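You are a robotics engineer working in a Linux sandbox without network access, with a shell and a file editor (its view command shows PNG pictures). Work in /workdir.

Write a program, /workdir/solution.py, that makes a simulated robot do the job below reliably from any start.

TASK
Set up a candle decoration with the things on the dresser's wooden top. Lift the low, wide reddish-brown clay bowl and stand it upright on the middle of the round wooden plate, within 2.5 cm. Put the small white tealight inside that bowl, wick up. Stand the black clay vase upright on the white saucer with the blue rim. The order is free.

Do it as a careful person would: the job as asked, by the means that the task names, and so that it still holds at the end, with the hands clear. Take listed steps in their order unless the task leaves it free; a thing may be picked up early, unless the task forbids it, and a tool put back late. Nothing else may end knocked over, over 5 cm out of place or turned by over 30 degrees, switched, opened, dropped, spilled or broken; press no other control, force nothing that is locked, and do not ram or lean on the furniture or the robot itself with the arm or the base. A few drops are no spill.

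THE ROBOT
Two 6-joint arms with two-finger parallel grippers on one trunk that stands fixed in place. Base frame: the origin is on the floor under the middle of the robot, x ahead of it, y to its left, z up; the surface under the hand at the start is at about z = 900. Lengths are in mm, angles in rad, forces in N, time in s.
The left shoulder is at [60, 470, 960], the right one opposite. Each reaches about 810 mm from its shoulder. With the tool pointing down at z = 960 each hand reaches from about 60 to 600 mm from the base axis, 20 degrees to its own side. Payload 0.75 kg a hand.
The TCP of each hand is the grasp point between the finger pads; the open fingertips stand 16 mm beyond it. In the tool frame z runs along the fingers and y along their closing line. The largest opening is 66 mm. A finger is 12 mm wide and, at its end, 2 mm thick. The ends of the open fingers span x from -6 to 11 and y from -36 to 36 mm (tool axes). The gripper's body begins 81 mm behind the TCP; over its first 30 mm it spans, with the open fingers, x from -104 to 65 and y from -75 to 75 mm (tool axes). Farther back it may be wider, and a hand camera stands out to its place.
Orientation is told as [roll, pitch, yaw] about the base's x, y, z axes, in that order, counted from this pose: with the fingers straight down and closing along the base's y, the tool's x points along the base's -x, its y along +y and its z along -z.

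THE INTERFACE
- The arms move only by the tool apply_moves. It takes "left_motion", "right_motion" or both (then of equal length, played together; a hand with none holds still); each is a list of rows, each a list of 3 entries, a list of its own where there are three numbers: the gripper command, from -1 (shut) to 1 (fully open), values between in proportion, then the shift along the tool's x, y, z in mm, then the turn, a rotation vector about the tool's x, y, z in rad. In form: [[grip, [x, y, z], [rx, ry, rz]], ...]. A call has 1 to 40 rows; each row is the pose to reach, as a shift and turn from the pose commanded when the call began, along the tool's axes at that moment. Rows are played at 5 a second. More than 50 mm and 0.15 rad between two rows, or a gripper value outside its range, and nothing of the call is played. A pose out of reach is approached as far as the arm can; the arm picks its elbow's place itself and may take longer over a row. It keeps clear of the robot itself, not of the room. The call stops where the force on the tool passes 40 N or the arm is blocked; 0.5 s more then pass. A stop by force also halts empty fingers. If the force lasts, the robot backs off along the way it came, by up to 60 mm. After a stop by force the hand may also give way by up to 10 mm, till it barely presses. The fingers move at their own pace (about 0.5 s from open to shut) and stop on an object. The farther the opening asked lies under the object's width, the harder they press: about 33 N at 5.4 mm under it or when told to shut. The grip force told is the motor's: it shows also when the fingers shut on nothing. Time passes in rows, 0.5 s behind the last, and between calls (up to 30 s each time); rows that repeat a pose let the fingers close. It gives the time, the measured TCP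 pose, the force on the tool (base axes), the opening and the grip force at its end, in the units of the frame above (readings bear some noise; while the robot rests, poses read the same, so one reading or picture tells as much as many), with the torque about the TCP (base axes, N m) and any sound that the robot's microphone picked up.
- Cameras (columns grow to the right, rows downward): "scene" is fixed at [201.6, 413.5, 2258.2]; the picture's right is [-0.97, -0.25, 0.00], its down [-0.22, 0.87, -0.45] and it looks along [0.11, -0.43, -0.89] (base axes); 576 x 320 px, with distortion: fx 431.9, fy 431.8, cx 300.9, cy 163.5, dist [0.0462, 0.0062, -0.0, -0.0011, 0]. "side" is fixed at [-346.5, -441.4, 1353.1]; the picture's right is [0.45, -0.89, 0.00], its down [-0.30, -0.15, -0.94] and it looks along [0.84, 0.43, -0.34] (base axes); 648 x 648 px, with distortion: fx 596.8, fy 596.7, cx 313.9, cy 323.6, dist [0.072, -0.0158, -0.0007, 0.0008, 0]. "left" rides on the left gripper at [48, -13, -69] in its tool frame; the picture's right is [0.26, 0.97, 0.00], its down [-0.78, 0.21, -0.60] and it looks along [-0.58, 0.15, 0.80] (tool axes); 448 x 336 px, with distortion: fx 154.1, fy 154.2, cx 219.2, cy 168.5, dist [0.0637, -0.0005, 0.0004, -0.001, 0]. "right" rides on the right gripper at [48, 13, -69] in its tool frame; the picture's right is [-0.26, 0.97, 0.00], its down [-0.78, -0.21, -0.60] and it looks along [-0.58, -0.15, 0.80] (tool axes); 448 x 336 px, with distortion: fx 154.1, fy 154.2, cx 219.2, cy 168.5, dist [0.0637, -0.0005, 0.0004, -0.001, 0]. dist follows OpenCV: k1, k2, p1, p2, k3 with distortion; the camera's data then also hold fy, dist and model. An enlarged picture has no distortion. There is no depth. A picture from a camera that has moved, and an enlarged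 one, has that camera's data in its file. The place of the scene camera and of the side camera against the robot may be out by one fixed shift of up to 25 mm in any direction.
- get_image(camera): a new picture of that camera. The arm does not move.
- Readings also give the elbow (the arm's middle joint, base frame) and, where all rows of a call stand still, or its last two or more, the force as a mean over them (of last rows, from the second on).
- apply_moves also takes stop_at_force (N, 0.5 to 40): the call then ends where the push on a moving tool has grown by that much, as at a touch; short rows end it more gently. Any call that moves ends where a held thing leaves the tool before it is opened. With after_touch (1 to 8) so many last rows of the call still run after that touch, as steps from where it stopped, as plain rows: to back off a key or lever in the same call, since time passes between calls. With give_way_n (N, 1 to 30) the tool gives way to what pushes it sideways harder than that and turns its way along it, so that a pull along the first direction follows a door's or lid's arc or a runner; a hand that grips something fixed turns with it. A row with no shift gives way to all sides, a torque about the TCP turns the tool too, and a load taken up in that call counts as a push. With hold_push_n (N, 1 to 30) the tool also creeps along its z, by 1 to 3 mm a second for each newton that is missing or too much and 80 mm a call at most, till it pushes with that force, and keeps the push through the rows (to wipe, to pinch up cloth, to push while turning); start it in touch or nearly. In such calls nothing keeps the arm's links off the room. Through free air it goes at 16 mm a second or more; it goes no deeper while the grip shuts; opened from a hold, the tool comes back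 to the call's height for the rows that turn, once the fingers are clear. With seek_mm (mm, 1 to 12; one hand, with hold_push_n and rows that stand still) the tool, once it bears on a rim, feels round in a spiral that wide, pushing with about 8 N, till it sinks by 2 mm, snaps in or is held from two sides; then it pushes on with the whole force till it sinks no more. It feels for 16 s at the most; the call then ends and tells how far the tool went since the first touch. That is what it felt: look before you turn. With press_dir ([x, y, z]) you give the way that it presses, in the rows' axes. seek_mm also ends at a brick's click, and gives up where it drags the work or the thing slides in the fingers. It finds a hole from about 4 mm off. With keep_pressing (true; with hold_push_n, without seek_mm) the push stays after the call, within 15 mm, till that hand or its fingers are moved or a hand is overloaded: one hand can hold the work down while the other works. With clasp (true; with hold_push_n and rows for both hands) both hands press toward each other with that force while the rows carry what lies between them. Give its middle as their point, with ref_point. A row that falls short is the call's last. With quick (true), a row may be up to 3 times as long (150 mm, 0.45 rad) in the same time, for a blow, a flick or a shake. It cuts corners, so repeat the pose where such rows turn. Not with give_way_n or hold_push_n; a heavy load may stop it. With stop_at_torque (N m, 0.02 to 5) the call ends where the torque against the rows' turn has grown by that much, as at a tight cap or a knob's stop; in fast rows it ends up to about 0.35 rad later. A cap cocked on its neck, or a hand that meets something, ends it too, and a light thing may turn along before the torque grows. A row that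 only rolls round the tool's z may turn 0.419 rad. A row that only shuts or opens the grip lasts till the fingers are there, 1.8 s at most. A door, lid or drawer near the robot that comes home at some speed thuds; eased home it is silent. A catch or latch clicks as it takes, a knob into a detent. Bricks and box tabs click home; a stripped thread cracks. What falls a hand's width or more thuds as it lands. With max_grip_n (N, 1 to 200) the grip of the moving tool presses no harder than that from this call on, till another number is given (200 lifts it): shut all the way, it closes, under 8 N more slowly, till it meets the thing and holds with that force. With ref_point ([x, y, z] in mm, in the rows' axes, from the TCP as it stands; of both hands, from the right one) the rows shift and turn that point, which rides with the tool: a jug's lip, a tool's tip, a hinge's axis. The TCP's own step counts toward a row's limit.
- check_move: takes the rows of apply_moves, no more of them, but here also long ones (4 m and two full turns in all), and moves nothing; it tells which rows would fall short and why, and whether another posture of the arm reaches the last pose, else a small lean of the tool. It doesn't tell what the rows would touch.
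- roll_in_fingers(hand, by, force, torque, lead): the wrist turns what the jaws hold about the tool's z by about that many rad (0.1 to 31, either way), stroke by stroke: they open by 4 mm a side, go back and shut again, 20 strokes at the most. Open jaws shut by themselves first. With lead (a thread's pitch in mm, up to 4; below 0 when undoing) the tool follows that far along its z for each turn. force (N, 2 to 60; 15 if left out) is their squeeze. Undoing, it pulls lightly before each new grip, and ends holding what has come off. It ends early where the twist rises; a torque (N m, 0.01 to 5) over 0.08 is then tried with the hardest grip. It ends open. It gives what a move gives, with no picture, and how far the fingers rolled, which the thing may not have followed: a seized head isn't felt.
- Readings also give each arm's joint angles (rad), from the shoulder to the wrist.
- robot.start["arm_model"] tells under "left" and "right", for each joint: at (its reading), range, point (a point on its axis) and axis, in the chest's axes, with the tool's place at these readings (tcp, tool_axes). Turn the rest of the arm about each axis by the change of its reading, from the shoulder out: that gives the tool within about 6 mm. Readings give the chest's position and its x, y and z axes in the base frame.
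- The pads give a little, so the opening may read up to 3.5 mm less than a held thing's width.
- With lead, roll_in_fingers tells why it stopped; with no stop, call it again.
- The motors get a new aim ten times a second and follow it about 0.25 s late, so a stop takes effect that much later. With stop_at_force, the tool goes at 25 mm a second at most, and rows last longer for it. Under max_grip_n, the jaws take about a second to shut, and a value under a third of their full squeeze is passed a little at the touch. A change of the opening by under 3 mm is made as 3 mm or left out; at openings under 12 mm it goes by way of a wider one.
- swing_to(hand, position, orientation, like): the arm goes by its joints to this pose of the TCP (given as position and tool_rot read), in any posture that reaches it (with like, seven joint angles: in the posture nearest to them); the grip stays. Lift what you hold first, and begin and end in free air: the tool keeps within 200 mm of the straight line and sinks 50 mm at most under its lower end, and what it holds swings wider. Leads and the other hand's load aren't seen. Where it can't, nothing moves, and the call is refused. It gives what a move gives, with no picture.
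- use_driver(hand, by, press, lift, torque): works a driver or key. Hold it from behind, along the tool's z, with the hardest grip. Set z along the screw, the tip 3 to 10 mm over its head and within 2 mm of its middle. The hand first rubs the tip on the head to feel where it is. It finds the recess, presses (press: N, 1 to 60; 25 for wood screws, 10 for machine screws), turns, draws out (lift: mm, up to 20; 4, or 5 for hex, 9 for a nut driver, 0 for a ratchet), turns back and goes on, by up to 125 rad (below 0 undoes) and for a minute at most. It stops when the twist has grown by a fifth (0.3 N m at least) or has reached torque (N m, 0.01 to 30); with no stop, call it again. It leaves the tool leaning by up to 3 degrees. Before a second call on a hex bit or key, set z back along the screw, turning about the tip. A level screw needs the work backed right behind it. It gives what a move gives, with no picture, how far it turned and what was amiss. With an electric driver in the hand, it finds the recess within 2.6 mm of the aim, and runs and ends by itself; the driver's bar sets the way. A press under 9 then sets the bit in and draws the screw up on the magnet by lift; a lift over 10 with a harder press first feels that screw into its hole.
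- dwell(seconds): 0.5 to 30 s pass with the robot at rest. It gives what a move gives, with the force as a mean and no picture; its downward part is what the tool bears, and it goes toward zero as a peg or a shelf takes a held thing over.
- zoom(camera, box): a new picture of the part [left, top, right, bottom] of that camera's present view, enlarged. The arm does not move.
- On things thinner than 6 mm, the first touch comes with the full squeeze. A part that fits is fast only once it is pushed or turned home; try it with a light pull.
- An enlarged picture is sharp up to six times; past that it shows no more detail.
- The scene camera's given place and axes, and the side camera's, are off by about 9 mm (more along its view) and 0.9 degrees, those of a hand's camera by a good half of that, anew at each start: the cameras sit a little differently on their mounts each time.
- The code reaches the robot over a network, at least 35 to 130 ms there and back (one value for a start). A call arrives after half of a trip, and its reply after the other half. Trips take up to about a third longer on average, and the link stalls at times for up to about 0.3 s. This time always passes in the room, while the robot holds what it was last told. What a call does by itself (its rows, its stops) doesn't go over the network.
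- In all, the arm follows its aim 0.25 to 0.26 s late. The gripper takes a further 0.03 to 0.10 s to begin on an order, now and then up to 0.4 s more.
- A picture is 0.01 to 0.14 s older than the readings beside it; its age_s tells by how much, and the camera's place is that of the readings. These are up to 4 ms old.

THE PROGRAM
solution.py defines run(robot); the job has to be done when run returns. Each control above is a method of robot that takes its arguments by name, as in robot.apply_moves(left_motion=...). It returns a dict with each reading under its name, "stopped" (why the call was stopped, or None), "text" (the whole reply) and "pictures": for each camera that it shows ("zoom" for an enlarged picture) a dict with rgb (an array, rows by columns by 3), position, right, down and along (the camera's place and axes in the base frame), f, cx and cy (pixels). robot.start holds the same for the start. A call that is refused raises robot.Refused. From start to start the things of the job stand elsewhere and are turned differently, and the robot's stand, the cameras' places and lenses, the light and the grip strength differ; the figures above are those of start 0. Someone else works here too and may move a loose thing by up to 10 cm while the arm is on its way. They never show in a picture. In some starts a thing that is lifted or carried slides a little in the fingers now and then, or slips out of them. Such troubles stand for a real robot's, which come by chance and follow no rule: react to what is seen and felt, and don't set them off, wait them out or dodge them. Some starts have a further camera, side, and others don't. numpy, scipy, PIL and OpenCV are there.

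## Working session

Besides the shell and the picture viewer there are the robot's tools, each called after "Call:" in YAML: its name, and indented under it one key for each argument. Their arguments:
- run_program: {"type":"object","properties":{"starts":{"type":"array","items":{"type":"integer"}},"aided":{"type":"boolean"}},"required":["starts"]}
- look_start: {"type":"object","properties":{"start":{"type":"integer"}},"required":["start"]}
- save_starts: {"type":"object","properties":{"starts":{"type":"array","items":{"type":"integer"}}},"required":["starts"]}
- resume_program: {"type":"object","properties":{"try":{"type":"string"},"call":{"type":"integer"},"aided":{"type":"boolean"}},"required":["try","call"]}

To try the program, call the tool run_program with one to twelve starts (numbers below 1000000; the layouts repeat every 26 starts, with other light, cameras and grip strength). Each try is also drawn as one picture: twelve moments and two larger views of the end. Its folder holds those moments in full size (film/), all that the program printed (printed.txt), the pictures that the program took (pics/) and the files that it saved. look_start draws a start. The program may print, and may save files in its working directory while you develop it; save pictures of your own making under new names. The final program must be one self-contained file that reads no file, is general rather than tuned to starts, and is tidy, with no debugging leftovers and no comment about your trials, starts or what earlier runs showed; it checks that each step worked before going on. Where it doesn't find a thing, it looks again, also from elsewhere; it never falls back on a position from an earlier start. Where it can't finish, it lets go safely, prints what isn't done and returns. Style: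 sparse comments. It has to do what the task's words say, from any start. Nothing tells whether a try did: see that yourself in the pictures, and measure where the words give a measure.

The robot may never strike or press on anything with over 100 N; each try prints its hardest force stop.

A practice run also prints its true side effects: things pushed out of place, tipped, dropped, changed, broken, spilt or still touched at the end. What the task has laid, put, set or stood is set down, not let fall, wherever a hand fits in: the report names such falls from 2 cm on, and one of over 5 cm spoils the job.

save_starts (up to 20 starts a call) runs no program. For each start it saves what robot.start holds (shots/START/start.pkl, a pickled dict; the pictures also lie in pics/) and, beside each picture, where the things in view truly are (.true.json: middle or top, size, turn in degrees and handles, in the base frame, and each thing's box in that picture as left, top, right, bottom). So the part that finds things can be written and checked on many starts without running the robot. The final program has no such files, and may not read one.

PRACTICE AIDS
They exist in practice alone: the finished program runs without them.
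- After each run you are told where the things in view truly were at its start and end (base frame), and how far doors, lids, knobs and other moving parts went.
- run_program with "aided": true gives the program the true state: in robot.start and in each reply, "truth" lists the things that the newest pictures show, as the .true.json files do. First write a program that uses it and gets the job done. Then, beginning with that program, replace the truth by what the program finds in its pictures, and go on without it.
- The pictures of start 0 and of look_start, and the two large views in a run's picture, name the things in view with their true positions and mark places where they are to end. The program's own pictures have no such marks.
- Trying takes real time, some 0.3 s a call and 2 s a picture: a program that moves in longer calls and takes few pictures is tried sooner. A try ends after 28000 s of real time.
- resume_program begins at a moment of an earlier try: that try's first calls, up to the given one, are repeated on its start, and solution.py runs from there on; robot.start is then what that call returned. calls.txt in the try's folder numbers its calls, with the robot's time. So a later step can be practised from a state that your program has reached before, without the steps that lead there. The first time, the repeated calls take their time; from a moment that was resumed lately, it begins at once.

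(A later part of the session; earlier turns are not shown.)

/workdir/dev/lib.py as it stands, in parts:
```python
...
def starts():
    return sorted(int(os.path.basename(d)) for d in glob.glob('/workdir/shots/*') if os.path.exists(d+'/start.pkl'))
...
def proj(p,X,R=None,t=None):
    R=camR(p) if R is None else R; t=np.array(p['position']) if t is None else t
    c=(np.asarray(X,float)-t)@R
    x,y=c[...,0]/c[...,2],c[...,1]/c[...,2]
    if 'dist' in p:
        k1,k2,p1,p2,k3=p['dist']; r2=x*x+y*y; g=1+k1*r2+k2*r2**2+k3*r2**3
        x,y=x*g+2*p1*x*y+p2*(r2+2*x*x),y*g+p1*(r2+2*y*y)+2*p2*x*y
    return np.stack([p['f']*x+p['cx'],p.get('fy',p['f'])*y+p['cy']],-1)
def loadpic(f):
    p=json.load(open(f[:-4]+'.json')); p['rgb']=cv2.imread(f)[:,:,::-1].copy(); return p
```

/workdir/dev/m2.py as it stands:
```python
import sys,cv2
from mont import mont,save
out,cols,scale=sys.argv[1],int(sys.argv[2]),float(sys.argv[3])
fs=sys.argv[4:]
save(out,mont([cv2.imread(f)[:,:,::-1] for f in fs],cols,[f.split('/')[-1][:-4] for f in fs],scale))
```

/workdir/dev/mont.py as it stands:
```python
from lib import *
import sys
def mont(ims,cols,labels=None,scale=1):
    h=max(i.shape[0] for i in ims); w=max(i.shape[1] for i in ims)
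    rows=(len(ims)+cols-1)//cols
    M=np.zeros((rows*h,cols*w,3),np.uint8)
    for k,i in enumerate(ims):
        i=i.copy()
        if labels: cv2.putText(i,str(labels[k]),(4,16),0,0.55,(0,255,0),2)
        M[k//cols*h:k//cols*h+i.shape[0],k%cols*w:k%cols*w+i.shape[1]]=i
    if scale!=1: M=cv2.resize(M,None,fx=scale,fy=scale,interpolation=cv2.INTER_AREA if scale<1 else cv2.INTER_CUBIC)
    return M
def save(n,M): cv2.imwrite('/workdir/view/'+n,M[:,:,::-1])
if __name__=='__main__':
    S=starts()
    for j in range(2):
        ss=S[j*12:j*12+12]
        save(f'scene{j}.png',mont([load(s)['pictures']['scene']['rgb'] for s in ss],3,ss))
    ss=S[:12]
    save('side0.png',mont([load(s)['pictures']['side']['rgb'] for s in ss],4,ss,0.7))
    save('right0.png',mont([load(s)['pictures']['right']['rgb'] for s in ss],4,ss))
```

```bash
cd /workdir
cat > solution.py <<'E'
import numpy as np, pickle, time
from scipy.spatial.transform import Rotation as Rot
R0=np.diag([-1.,1,-1])
def toolR(rpy): return Rot.from_euler('xyz',rpy).as_matrix()@R0
np.set_printoptions(precision=1,suppress=True,linewidth=200)
def box(p,X,half):
    R=np.array([p['right'],p['down'],p['along']]).T
    c=(np.array(X)-p['position'])@R
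    u,v=p['f']*c[0]/c[2]+p['cx'],p['f']*c[1]/c[2]+p['cy']; h=p['f']*half/c[2]
    H,W=p['rgb'].shape[:2]
    return [int(max(0,u-h)),int(max(0,v-h)),int(min(W,u+h)),int(min(H,v+h))]
def run(robot):
    s=robot.start; P=s['pictures']
    T={t['name']:t for t in s['truth'] if 'centre' in t}
    robot.zoom(camera='side',box=box(P['side'],np.array(s['right_position'])+[0,0,40],90))
    for n,h in [('clay bowl',70),('black clay vase',110),('saucer',75),('tealight',50),('wooden plate',130)]:
        for c in ['side','scene']:
            try: robot.zoom(camera=c,box=box(P[c],T[n]['centre'],h))
            except Exception as e: print(e)
    r=s
    def mv(rows,**k):
        r=robot.apply_moves(right_motion=rows,**k)
        print(rows[-1][1],rows[-1][2],len(rows),r['time'],np.array(r['right_position']),r['right_tool_rot'],np.array(r['right_contact_force']),r['stopped'])
        return r
    print(s['right_position'])
    z=[0,0,0]
    mv([[1,z,z]])
    mv([[1,[0,0,20],z],[1,[0,0,40],z]])
    for i in range(3): mv([[1,z,z]]*4)
    for d in ([0,0,-2],[0,0,2],[2,0,0],[-2,0,0],[0,2,0],[0,-2,0]):
        for i in range(6): mv([[1,d,z]])
    mv([[1,[0,0,-20],z],[1,[0,0,-40],z]])
    for i in range(3): mv([[1,z,z]]*4)
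E
```

```text
(no output)
```

Call:
run_program:
  starts: [9]
  aided: true

```text
start 9: the program ran to its end; ended at 42 s after 56 calls; force stops 0; side effects: none; picture: runs/004_start9/film.png
truly, at the start (base frame, mm): clay bowl middle [325.0, 73.0, 934.0], turned -134.0 degrees; wooden plate middle [553.0, -187.0, 908.0], turned 89.0 degrees; tealight middle [382.0, -241.0, 908.0], turned 108.0 degrees; clay bowl top [325.0, 73.0, 905.0], turned -134.0 degrees; black clay vase middle [475.0, -392.0, 993.0], turned -96.0 degrees; saucer middle [333.0, -398.0, 908.0], turned -93.0 degrees; radio volume knob middle [504.0, 399.0, 956.0], turned to 0.0 degrees (shut 0.0, open 270.0); radio tuning knob middle [497.0, 353.0, 956.0], turned to 0.0 degrees (shut 0.0, open 270.0); radio middle [562.0, 443.0, 996.0], turned -98.0 degrees; wine tumbler middle [556.0, 474.0, 1359.0], turned -72.0 degrees; coffee cup middle [552.0, -390.0, 1345.0], turned -90.0 degrees; coin middle [370.0, -505.0, 901.0], turned -90.0 degrees; coin middle [390.0, -540.0, 901.0], turned -90.0 degrees; coffee cup middle [553.0, -506.0, 1345.0], turned -91.0 degrees; coin middle [370.0, -575.0, 901.0], turned -90.0 degrees; felt polishing block middle [450.0, 215.0, 917.0], turned -90.0 degrees
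truly, at the end (base frame, mm): clay bowl middle [325.0, 73.0, 934.0], turned -134.0 degrees; wooden plate middle [553.0, -187.0, 908.0], turned 89.0 degrees; tealight middle [382.0, -241.0, 908.0], turned 108.0 degrees; clay bowl top [325.0, 73.0, 905.0], turned -134.0 degrees; black clay vase middle [475.0, -392.0, 993.0], turned -96.0 degrees; saucer middle [333.0, -398.0, 908.0], turned -93.0 degrees; radio volume knob middle [504.0, 399.0, 956.0], turned to 0.0 degrees (shut 0.0, open 270.0); radio tuning knob middle [497.0, 353.0, 956.0], turned to 0.0 degrees (shut 0.0, open 270.0); radio middle [562.0, 443.0, 996.0], turned -98.0 degrees; wine tumbler middle [556.0, 474.0, 1359.0], turned -72.0 degrees; coffee cup middle [552.0, -390.0, 1345.0], turned -90.0 degrees; coin middle [370.0, -505.0, 901.0], turned -90.0 degrees; coin middle [390.0, -540.0, 901.0], turned -90.0 degrees; coffee cup middle [553.0, -506.0, 1345.0], turned -91.0 degrees; felt polishing block middle [450.0, 215.0, 917.0], turned -90.0 degrees; coin middle [370.0, -575.0, 901.0], turned -90.0 degrees
truly, parts that move: radio volume knob turns from 0 (shut) to 270 (open) degrees: 0 at the start, 0 to 0 on the way, 0 at the end; radio tuning knob turns from 0 (shut) to 270 (open) degrees: 0 at the start, 0 to 0 on the way, 0 at the end
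0.019, 0.004] [11.1  7.9  8.3] None
[2, 0, 0] [0, 0, 0] 1 19.3 [ 272.3 -312.4 1117.4] [-0.012, 0.019, 0.004] [10.7  7.4  7.9] None
[2, 0, 0] [0, 0, 0] 1 20.1 [ 270.5 -312.  1117.8] [-0.012, 0.018, 0.004] [10.9  6.7  9.1] None
[2, 0, 0] [0, 0, 0] 1 21.0 [ 268.4 -312.9 1118.3] [-0.011, 0.016, 0.004] [12.   6.9  8.7] None
[2, 0, 0] [0, 0, 0] 1 21.8 [ 266.9 -312.3 1118.1] [-0.011, 0.016, 0.004] [11.2  6.6  6.6] None
[-2, 0, 0] [0, 0, 0] 1 22.6 [ 266.7 -312.3 1118.1] [-0.011, 0.016, 0.004] [7.7 6.  5.4] None
[-2, 0, 0] [0, 0, 0] 1 23.4 [ 267.6 -313.5 1118.2] [-0.011, 0.016, 0.002] [-0.5  1.8 -5.1] None
[-2, 0, 0] [0, 0, 0] 1 24.2 [ 268.3 -314.3 1118.7] [-0.01, 0.014, 0.002] [-3.6 -1.9 -6.8] None
[-2, 0, 0] [0, 0, 0] 1 25.0 [ 269.3 -314.7 1119.2] [-0.009, 0.012, 0.002] [-7.8 -4.2 -8.7] None
[-2, 0, 0] [0, 0, 0] 1 25.8 [ 270.4 -315.4 1120.6] [-0.005, 0.008, 0.002] [-10.   -4.7  -8.3] None
[-2, 0, 0] [0, 0, 0] 1 26.6 [ 273.1 -315.2 1120.7] [-0.005, 0.008, 0.002] [-9.9 -5.9 -8.7] None
[0, 2, 0] [0, 0, 0] 1 27.4 [ 273.6 -314.8 1121.3] [-0.005, 0.007, 0.002] [-8.8 -7.3 -9.4] None
[0, 2, 0] [0, 0, 0] 1 28.3 [ 273.6 -312.9 1120.7] [-0.005, 0.008, 0.003] [-8.1 -7.6 -7.8] None
[0, 2, 0] [0, 0, 0] 1 29.1 [ 273.9 -310.3 1121.1] [-0.005, 0.008, 0.003] [-8.3 -8.1 -8.8] None
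[0, 2, 0] [0, 0, 0] 1 29.9 [ 274.  -308.8 1121.3] [-0.005, 0.007, 0.003] [-8.3 -7.1 -9.4] None
[0, 2, 0] [0, 0, 0] 1 30.7 [ 273.2 -307.2 1121.2] [-0.005, 0.007, 0.003] [-7.1 -6.5 -6.4] None
[0, 2, 0] [0, 0, 0] 1 31.5 [ 273.8 -304.6 1121.6] [-0.005, 0.007, 0.003] [-8.7 -7.4 -9.6] None
[0, -2, 0] [0, 0, 0] 1 32.3 [ 274.  -304.6 1121.7] [-0.005, 0.007, 0.003] [-4.2 -3.2 -2.2] None
[0, -2, 0] [0, 0, 0] 1 33.1 [ 274.9 -305.6 1121.8] [-0.004, 0.007, 0.0] [-0.1  1.   1.7] None
[0, -2, 0] [0, 0, 0] 1 33.9 [ 275.5 -306.8 1121.6] [-0.005, 0.007, 0.002] [4.3 4.  6.3] None
[0, -2, 0] [0, 0, 0] 1 34.7 [ 276.2 -307.6 1121.6] [-0.005, 0.007, 0.002] [5.4 5.4 7.2] None
[0, -2, 0] [0, 0, 0] 1 35.5 [ 277.4 -309.6 1120.9] [-0.005, 0.008, 0.002] [5.8 4.8 5.4] None
[0, -2, 0] [0, 0, 0] 1 36.3 [ 277.7 -311.  1120.1] [-0.007, 0.011, 0.002] [7.9 7.7 7.7] None
[0, 0, -40] [0, 0, 0] 2 37.4 [ 273.5 -314.5 1160.2] [0.0, 0.002, 0.002] [ -9.1  -5.1 -11.7] None
[0, 0, 0] [0, 0, 0] 4 38.8 [ 273.7 -314.3 1161.2] [0.0, 0.002, 0.002] [ -8.   -6.8 -11.8] None
[0, 0, 0] [0, 0, 0] 4 40.2 [ 273.8 -314.2 1161.5] [0.0, 0.002, 0.002] [ -7.6  -6.2 -10.1] None
[0, 0, 0] [0, 0, 0] 4 41.6 [ 273.8 -314.2 1161.7] [0.0, 0.0, 0.002] [-7.3 -5.5 -8.9] None
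```

```bash
cd /workdir/dev; head -24 ../runs/004_start9/printed.txt; P=../runs/004_start9/pics; python3 m2.py a.png 4 0.62 $P/0*_zoom.png
```

```text
[276.0, -314.1, 1161.2]
[0, 0, 0] [0, 0, 0] 1 2.0 [ 276.  -314.1 1161.3] [-0.003, 0.007, 0.002] [-2.1 -1.1 -3.6] None
[0, 0, 40] [0, 0, 0] 2 3.0 [ 277.5 -313.1 1118.9] [-0.014, 0.021, 0.002] [10.8  7.1  8.5] None
[0, 0, 0] [0, 0, 0] 4 4.4 [ 277.7 -313.1 1118.2] [-0.012, 0.019, 0.002] [10.1  7.   9.2] None
[0, 0, 0] [0, 0, 0] 4 5.8 [ 277.6 -313.2 1118.1] [-0.012, 0.019, 0.002] [9.1 6.5 8.3] None
[0, 0, 0] [0, 0, 0] 4 7.2 [ 277.5 -313.3 1118. ] [-0.012, 0.019, 0.002] [8.9 7.  6.4] None
[0, 0, -2] [0, 0, 0] 1 8.0 [ 277.3 -313.2 1118. ] [-0.012, 0.019, 0.004] [ 5.2  2.8 -0.1] None
[0, 0, -2] [0, 0, 0] 1 8.8 [ 276.8 -313.3 1118.6] [-0.014, 0.021, 0.003] [-0.8  0.  -8.9] None
[0, 0, -2] [0, 0, 0] 1 9.7 [ 276.6 -313.4 1121.6] [-0.012, 0.019, 0.004] [-1.8 -1.9 -9.8] None
[0, 0, -2] [0, 0, 0] 1 10.5 [ 276.5 -313.5 1123.9] [-0.012, 0.017, 0.003] [-1.9 -1.7 -9.4] None
[0, 0, -2] [0, 0, 0] 1 11.3 [ 276.2 -313.5 1127. ] [-0.01, 0.015, 0.003] [ -3.1  -1.7 -10. ] None
[0, 0, -2] [0, 0, 0] 1 12.1 [ 276.3 -313.6 1129. ] [-0.008, 0.014, 0.003] [ -4.1  -3.  -10.6] None
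[0, 0, 2] [0, 0, 0] 1 12.9 [ 276.2 -313.8 1129.7] [-0.009, 0.012, 0.004] [1.6 2.4 2.6] None
[0, 0, 2] [0, 0, 0] 1 13.7 [ 276.8 -313.3 1129.6] [-0.007, 0.011, 0.004] [6.6 3.5 9. ] None
[0, 0, 2] [0, 0, 0] 1 14.5 [ 277.2 -313.2 1127.3] [-0.007, 0.011, 0.004] [8.6 4.2 8.4] None
[0, 0, 2] [0, 0, 0] 1 15.3 [ 277.  -313.3 1125. ] [-0.009, 0.014, 0.004] [8.  5.7 8.4] None
[0, 0, 2] [0, 0, 0] 1 16.1 [ 277.3 -312.9 1122.4] [-0.009, 0.014, 0.004] [8.3 5.7 8.8] None
[0, 0, 2] [0, 0, 0] 1 16.9 [ 277.3 -312.8 1119.7] [-0.011, 0.016, 0.004] [8.7 6.5 8.7] None
[2, 0, 0] [0, 0, 0] 1 17.7 [ 276.3 -312.7 1118.8] [-0.01, 0.018, 0.004] [10.7  6.9  9.6] None
[2, 0, 0] [0, 0, 0] 1 18.5 [ 274.5 -312.4 1118. ] [-0.012, 0.019, 0.004] [11.1  7.9  8.3] None
[2, 0, 0] [0, 0, 0] 1 19.3 [ 272.3 -312.4 1117.4] [-0.012, 0.019, 0.004] [10.7  7.4  7.9] None
[2, 0, 0] [0, 0, 0] 1 20.1 [ 270.5 -312.  1117.8] [-0.012, 0.018, 0.004] [10.9  6.7  9.1] None
[2, 0, 0] [0, 0, 0] 1 21.0 [ 268.4 -312.9 1118.3] [-0.011, 0.016, 0.004] [12.   6.9  8.7] None
[2, 0, 0] [0, 0, 0] 1 21.8 [ 266.9 -312.3 1118.1] [-0.011, 0.016, 0.004] [11.2  6.6  6.6] None
```

View /workdir/view/a.png

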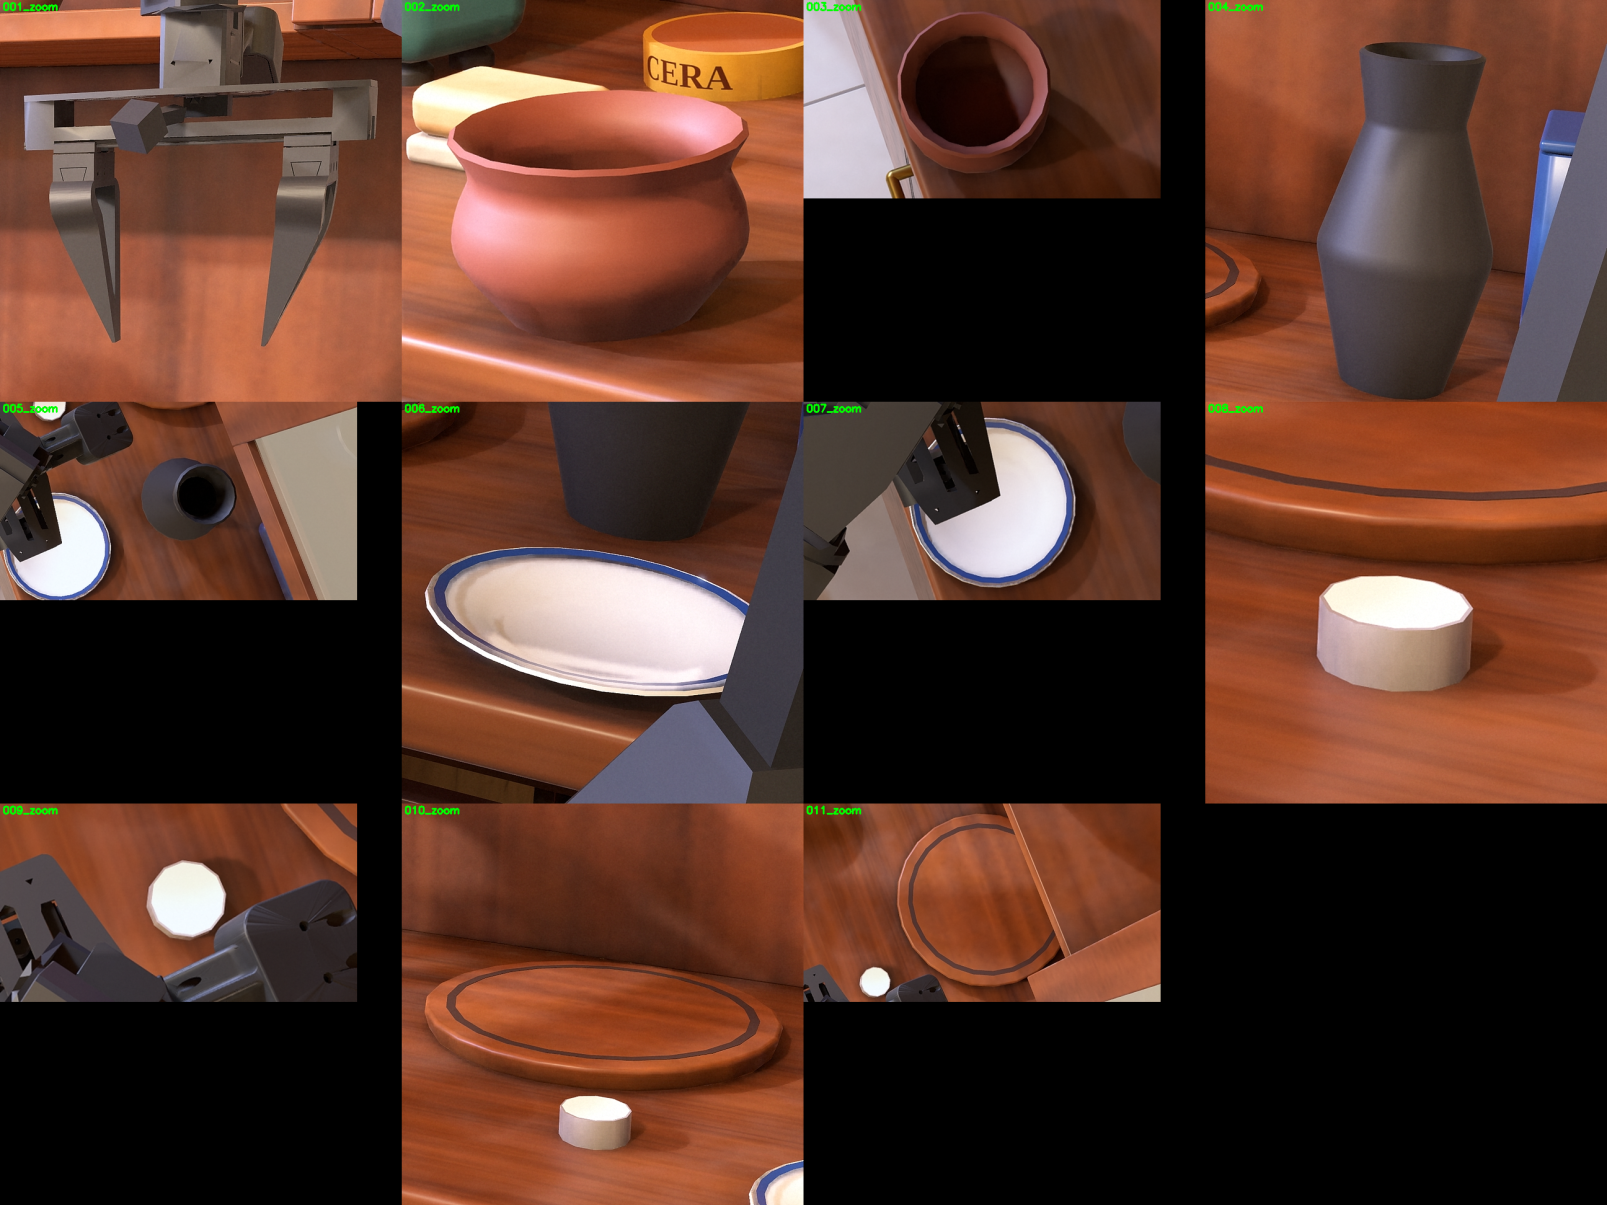

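View /workdir/runs/004_start9/pics/001_zoom.png

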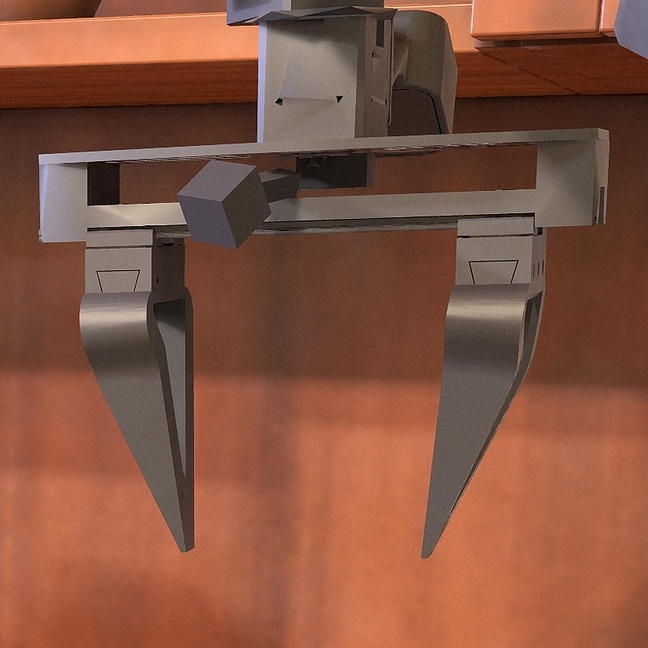

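```bash
cd /workdir/dev
cat > prof.py <<'E'
from lib import *
from mont import *
from scipy.optimize import least_squares
from scipy.ndimage import map_coordinates, gaussian_filter
def sil(prof,C,n=72):
    prof=np.array(prof,float); rho=np.hypot(C[0],C[1]); a0=np.arctan2(C[1],C[0])
    d=np.diff(prof,axis=0); nr,nz=d[:,1],-d[:,0]
    out=[]
    th=np.linspace(-np.pi,np.pi,n,endpoint=False)
    face=nr[:,None]*(rho*np.cos(th)-prof[:-1,0,None])+nz[:,None]*(C[2]-prof[:-1,1,None])
    for i in range(1,len(prof)-1):
        for t in th[face[i-1]*face[i]<0]: out.append((i,0.,t+a0,0))
    for i in range(len(d)):
        if nr[i]<1e-6: continue
        c=(prof[i,0]-nz[i]*(C[2]-prof[i,1])/nr[i])/rho
        if abs(c)<1:
            m=max(2,int(np.hypot(*d[i])/3))
            for u in (np.arange(m)+.5)/m:
                for sg in (-1,1): out.append((i,u,sg*np.arccos(c)+a0,1))
    o=np.array(out); X,T=pts(prof,o)
    D=X-C; D/=np.linalg.norm(D,axis=1)[:,None]
    Q=X[:,None]+D[:,None]*np.arange(-200,200,1.5)[None,:,None]
    Rz=np.interp(Q[...,2],prof[1:-1,1],prof[1:-1,0],left=-1,right=-1)
    return o[~(np.hypot(Q[...,0],Q[...,1])<Rz-0.4).any(1)]
def pts(prof,o):
    prof=np.array(prof,float); i=o[:,0].astype(int); d=prof[i+1]-prof[i]
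    rz=prof[i]+o[:,1:2]*d; c,s=np.cos(o[:,2]),np.sin(o[:,2])
    X=np.stack([rz[:,0]*c,rz[:,0]*s,rz[:,1]],1)
    T=np.where(o[:,3:4]>0,np.stack([d[:,0]*c,d[:,0]*s,d[:,1]],1),np.stack([-s,c,0*c],1))
    return X,T/np.linalg.norm(T,axis=1)[:,None]
def feat(rgb):
    l=np.log(gaussian_filter(rgb.astype(float),(1,1,0))+8)
    return np.stack([l[...,0]-l[...,1],l[...,1]-l[...,2],l.mean(2)*0.4],-1)
def fitprof(views,mk,p0,rngs=(25,12,6,4,3,3)):
    nv=len(views); x=np.r_[p0,np.zeros(3*nv)]; k=len(p0)
    Fs=[feat(p['rgb']) for p,_ in views]
    for v,(p,B) in enumerate(views):
        o=sil(mk(p0),np.array(p['position'])-B); X,_=pts(mk(p0),o); best=(-1,)
        for dx in np.arange(-60,61,1.5):
            for dy in np.arange(-60,61,1.5):
                t=np.array(p['right'])*dx+np.array(p['down'])*dy
                u=proj(p,X+B+t); c=u.mean(0); n=(u-c)/np.linalg.norm(u-c,axis=1)[:,None]
                H,W=Fs[v].shape[:2]
                g=lambda q:Fs[v][np.clip(q[:,1],0,H-1).astype(int),np.clip(q[:,0],0,W-1).astype(int)]
                sc=np.linalg.norm(np.clip(g(u-8*n)-g(u+8*n),-.25,.25).mean(0))
                if sc>best[0]: best=(sc,t)
        x[k+3*v:k+3*v+3]=best[1]
    for rg in rngs:
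        obs=[]
        for v,(p,B) in enumerate(views):
            t=B+x[k+3*v:k+3*v+3]; o=sil(mk(x[:k]),np.array(p['position'])-t); X,T=pts(mk(x[:k]),o)
            u=proj(p,X+t); e=proj(p,X+t+T)-u; n=np.stack([-e[:,1],e[:,0]],1); n/=np.linalg.norm(n,axis=1)[:,None]
            s=np.arange(-rg-1.5,rg+1.6,.5); q=u[:,None]+n[:,None]*s[None,:,None]
            f=np.stack([map_coordinates(Fs[v][...,c],[q[...,1],q[...,0]],order=1) for c in range(3)],-1)
            g=np.linalg.norm(f[:,6:]-f[:,:-6],axis=2); j=g.argmax(1)
            obs.append((o,u+n*s[j+3][:,None],n))
        def res(x):
            r=[]
            for v,(p,B) in enumerate(views):
                o,m,n=obs[v]; X,_=pts(mk(x[:k]),o)
                r.append(((proj(p,X+B+x[k+3*v:k+3*v+3])-m)*n).sum(1))
            return np.concatenate(r+[(x[:k]-p0)/8,x[k:]/40])
        x=least_squares(res,x,loss='cauchy',f_scale=max(1,rg/5)).x
    ims=[]
    for v,(p,B) in enumerate(views):
        im=p['rgb'].copy(); t=B+x[k+3*v:k+3*v+3]; o=sil(mk(x[:k]),np.array(p['position'])-t)
        for a in proj(p,pts(mk(x[:k]),o)[0]+t): cv2.circle(im,(int(round(a[0])),int(round(a[1]))),1,(0,255,0),-1)
        ims.append(im)
    print(np.round(mk(x[:k]),1).tolist(),x[k:].round(1),np.median(abs(res(x))))
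    return ims
if __name__=='__main__':
    A='../runs/003_start1/pics/';Bp='../runs/004_start9/pics/'
    ims=fitprof([(loadpic(A+'001_zoom.png'),np.array([557,-310,900.])),(loadpic(Bp+'004_zoom.png'),np.array([475,-392,900.]))],
      lambda p:[(0,0),(p[0],0),(p[1],p[2]),(p[3],p[4]),(p[5],186),(0,186)],np.array([27,45,78,26,148,31.]))
    ims+=fitprof([(loadpic(A+'002_zoom.png'),np.array([458,158,900.])),(loadpic(Bp+'002_zoom.png'),np.array([325,73,900.])),(loadpic(Bp+'003_zoom.png'),np.array([325,73,900.]))],
      lambda p:[(0,0),(p[0],0),(p[1],p[2]),(p[3],p[4]),(p[5],p[6]),(p[7],p[8]),(52,67),(0,67)],np.array([30,46,18,52,35,51,45,47,55.]))
    save('a.png',mont(ims[:4],2))
E
python3 prof.py
```

```text
[[0.0, 0.0], [27.3, 0.0], [45.7, 78.1], [25.3, 147.7], [31.0, 186.0], [0.0, 186.0]] [ 18.4   5.   -3.9   3.6   5.4 -11.4] 0.5089249647886072
[[0.0, 0.0], [34.9, 0.0], [51.0, 20.6], [53.4, 28.1], [52.1, 38.0], [46.8, 50.3], [52.0, 67.0], [0.0, 67.0]] [  22.3   -6.5   -9.2   22.3   18.3  -14.5   15.3   59.9 -139.5] 0.7872017135469516
```

View /workdir/view/a.png

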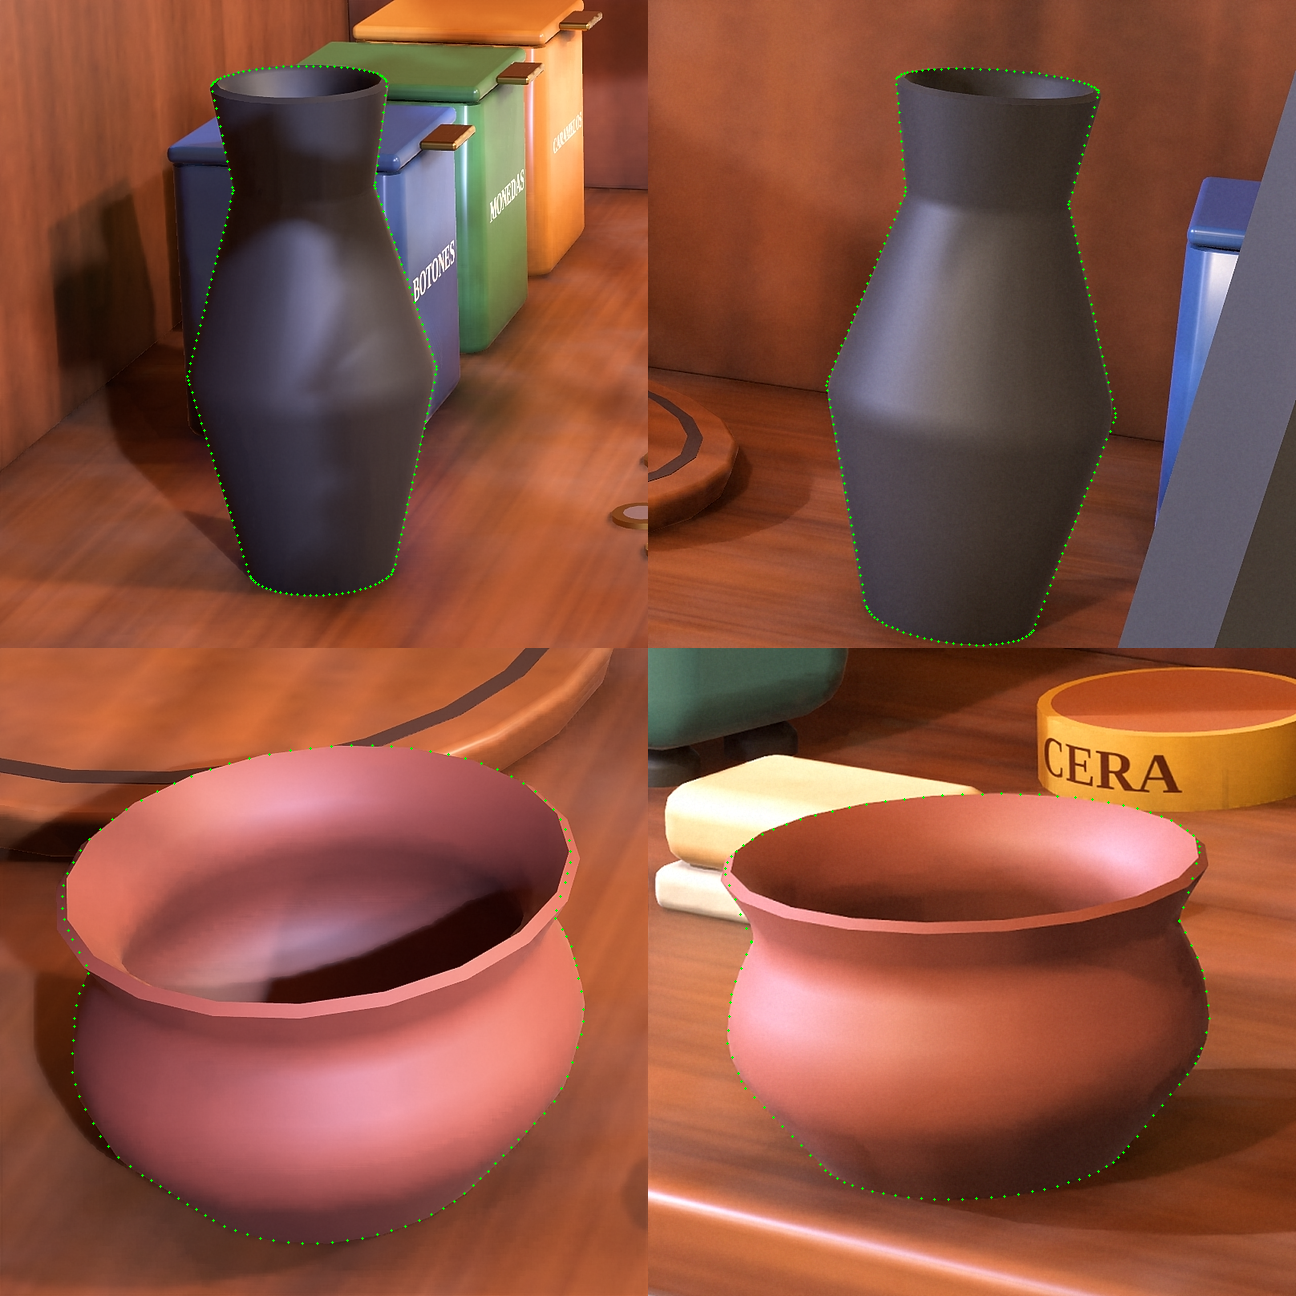

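```bash
cd /workdir/dev; cat > prof2.py <<'E'
import prof
from prof import *
def feat2(rgb):
    l=np.log(gaussian_filter(rgb.astype(float),(1,1,0))+8)
    return np.stack([(l[...,0]-l[...,1])*.5,(l[...,1]-l[...,2])*1.5,l.mean(2)*0.1],-1)
prof.feat=feat2
A='../runs/003_start1/pics/';Bp='../runs/004_start9/pics/'
ims=fitprof([(loadpic(A+'002_zoom.png'),np.array([458,158,900.])),(loadpic(Bp+'002_zoom.png'),np.array([325,73,900.]))],
      lambda p:[(0,0),(p[0],0),(p[1],p[2]),(p[3],p[4]),(p[5],p[6]),(p[7],p[8]),(52.2,67),(0,67)],np.array([32,48,19,52.3,30,51,40,46.5,52.]),rngs=(20,12,12,8,6,4,3,3))
def rect(p,C,half,res=4):
    g=(np.arange(2*half*res)-half*res)/res
    X=np.stack([C[0]+g[None,:]+0*g[:,None],C[1]+g[:,None]+0*g[None,:],C[2]+0*g[None,:]+0*g[:,None]],-1)
    u=proj(p,X).astype(np.float32)
    return cv2.remap(p['rgb'],u[...,0],u[...,1],cv2.INTER_LINEAR)
save('a.png',mont(ims,2))
# ring radii from top views
def radial(f,C,half,pick):
    p=loadpic(f); im=rect(p,np.array(C,float),half)
    return im
ims=[radial(Bp+'011_zoom.png',(553,-187,916),150,0),radial(Bp+'007_zoom.png',(333,-398,916),150,0),radial(Bp+'003_zoom.png',(325,73,967),150,0)]
def circ(im,c0,r0,sign,ch,w=3):
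    F=gaussian_filter(ch(im.astype(float)),1); c=np.array(c0,float); r=r0*4.
    for rg in (w*4*3,w*4*2,w*4,w*2,w*2):
        th=np.linspace(0,2*np.pi,200,endpoint=False); n=np.stack([np.cos(th),np.sin(th)],1)
        s=np.arange(-rg,rg+.1,.5); q=c+n[:,None]*(r+s)[None,:,None]
        f=map_coordinates(F,[q[...,1],q[...,0]],order=1); g=sign*(f[:,4:]-f[:,:-4]); j=g.argmax(1); m=q[np.arange(200),j+2]; ok=g.max(1)>np.percentile(g.max(1),45)
        x=least_squares(lambda x:np.linalg.norm(m[ok]-x[:2],axis=1)-x[2],[*c,r],loss='cauchy').x; c,r=x[:2],x[2]
    return c,r/4
for i,im in enumerate(ims): cv2.imwrite(f'/tmp/r{i}.png',im)
save('b.png',mont(ims,3,scale=.45))
E
python3 prof2.py
```

```text
[[0.0, 0.0], [34.0, 0.0], [50.5, 20.7], [53.0, 28.3], [51.9, 38.2], [46.5, 50.3], [52.2, 67.0], [0.0, 67.0]] [ 20.7  -2.5  -6.8  18.   15.1 -13.1] 0.6370847741921386
```

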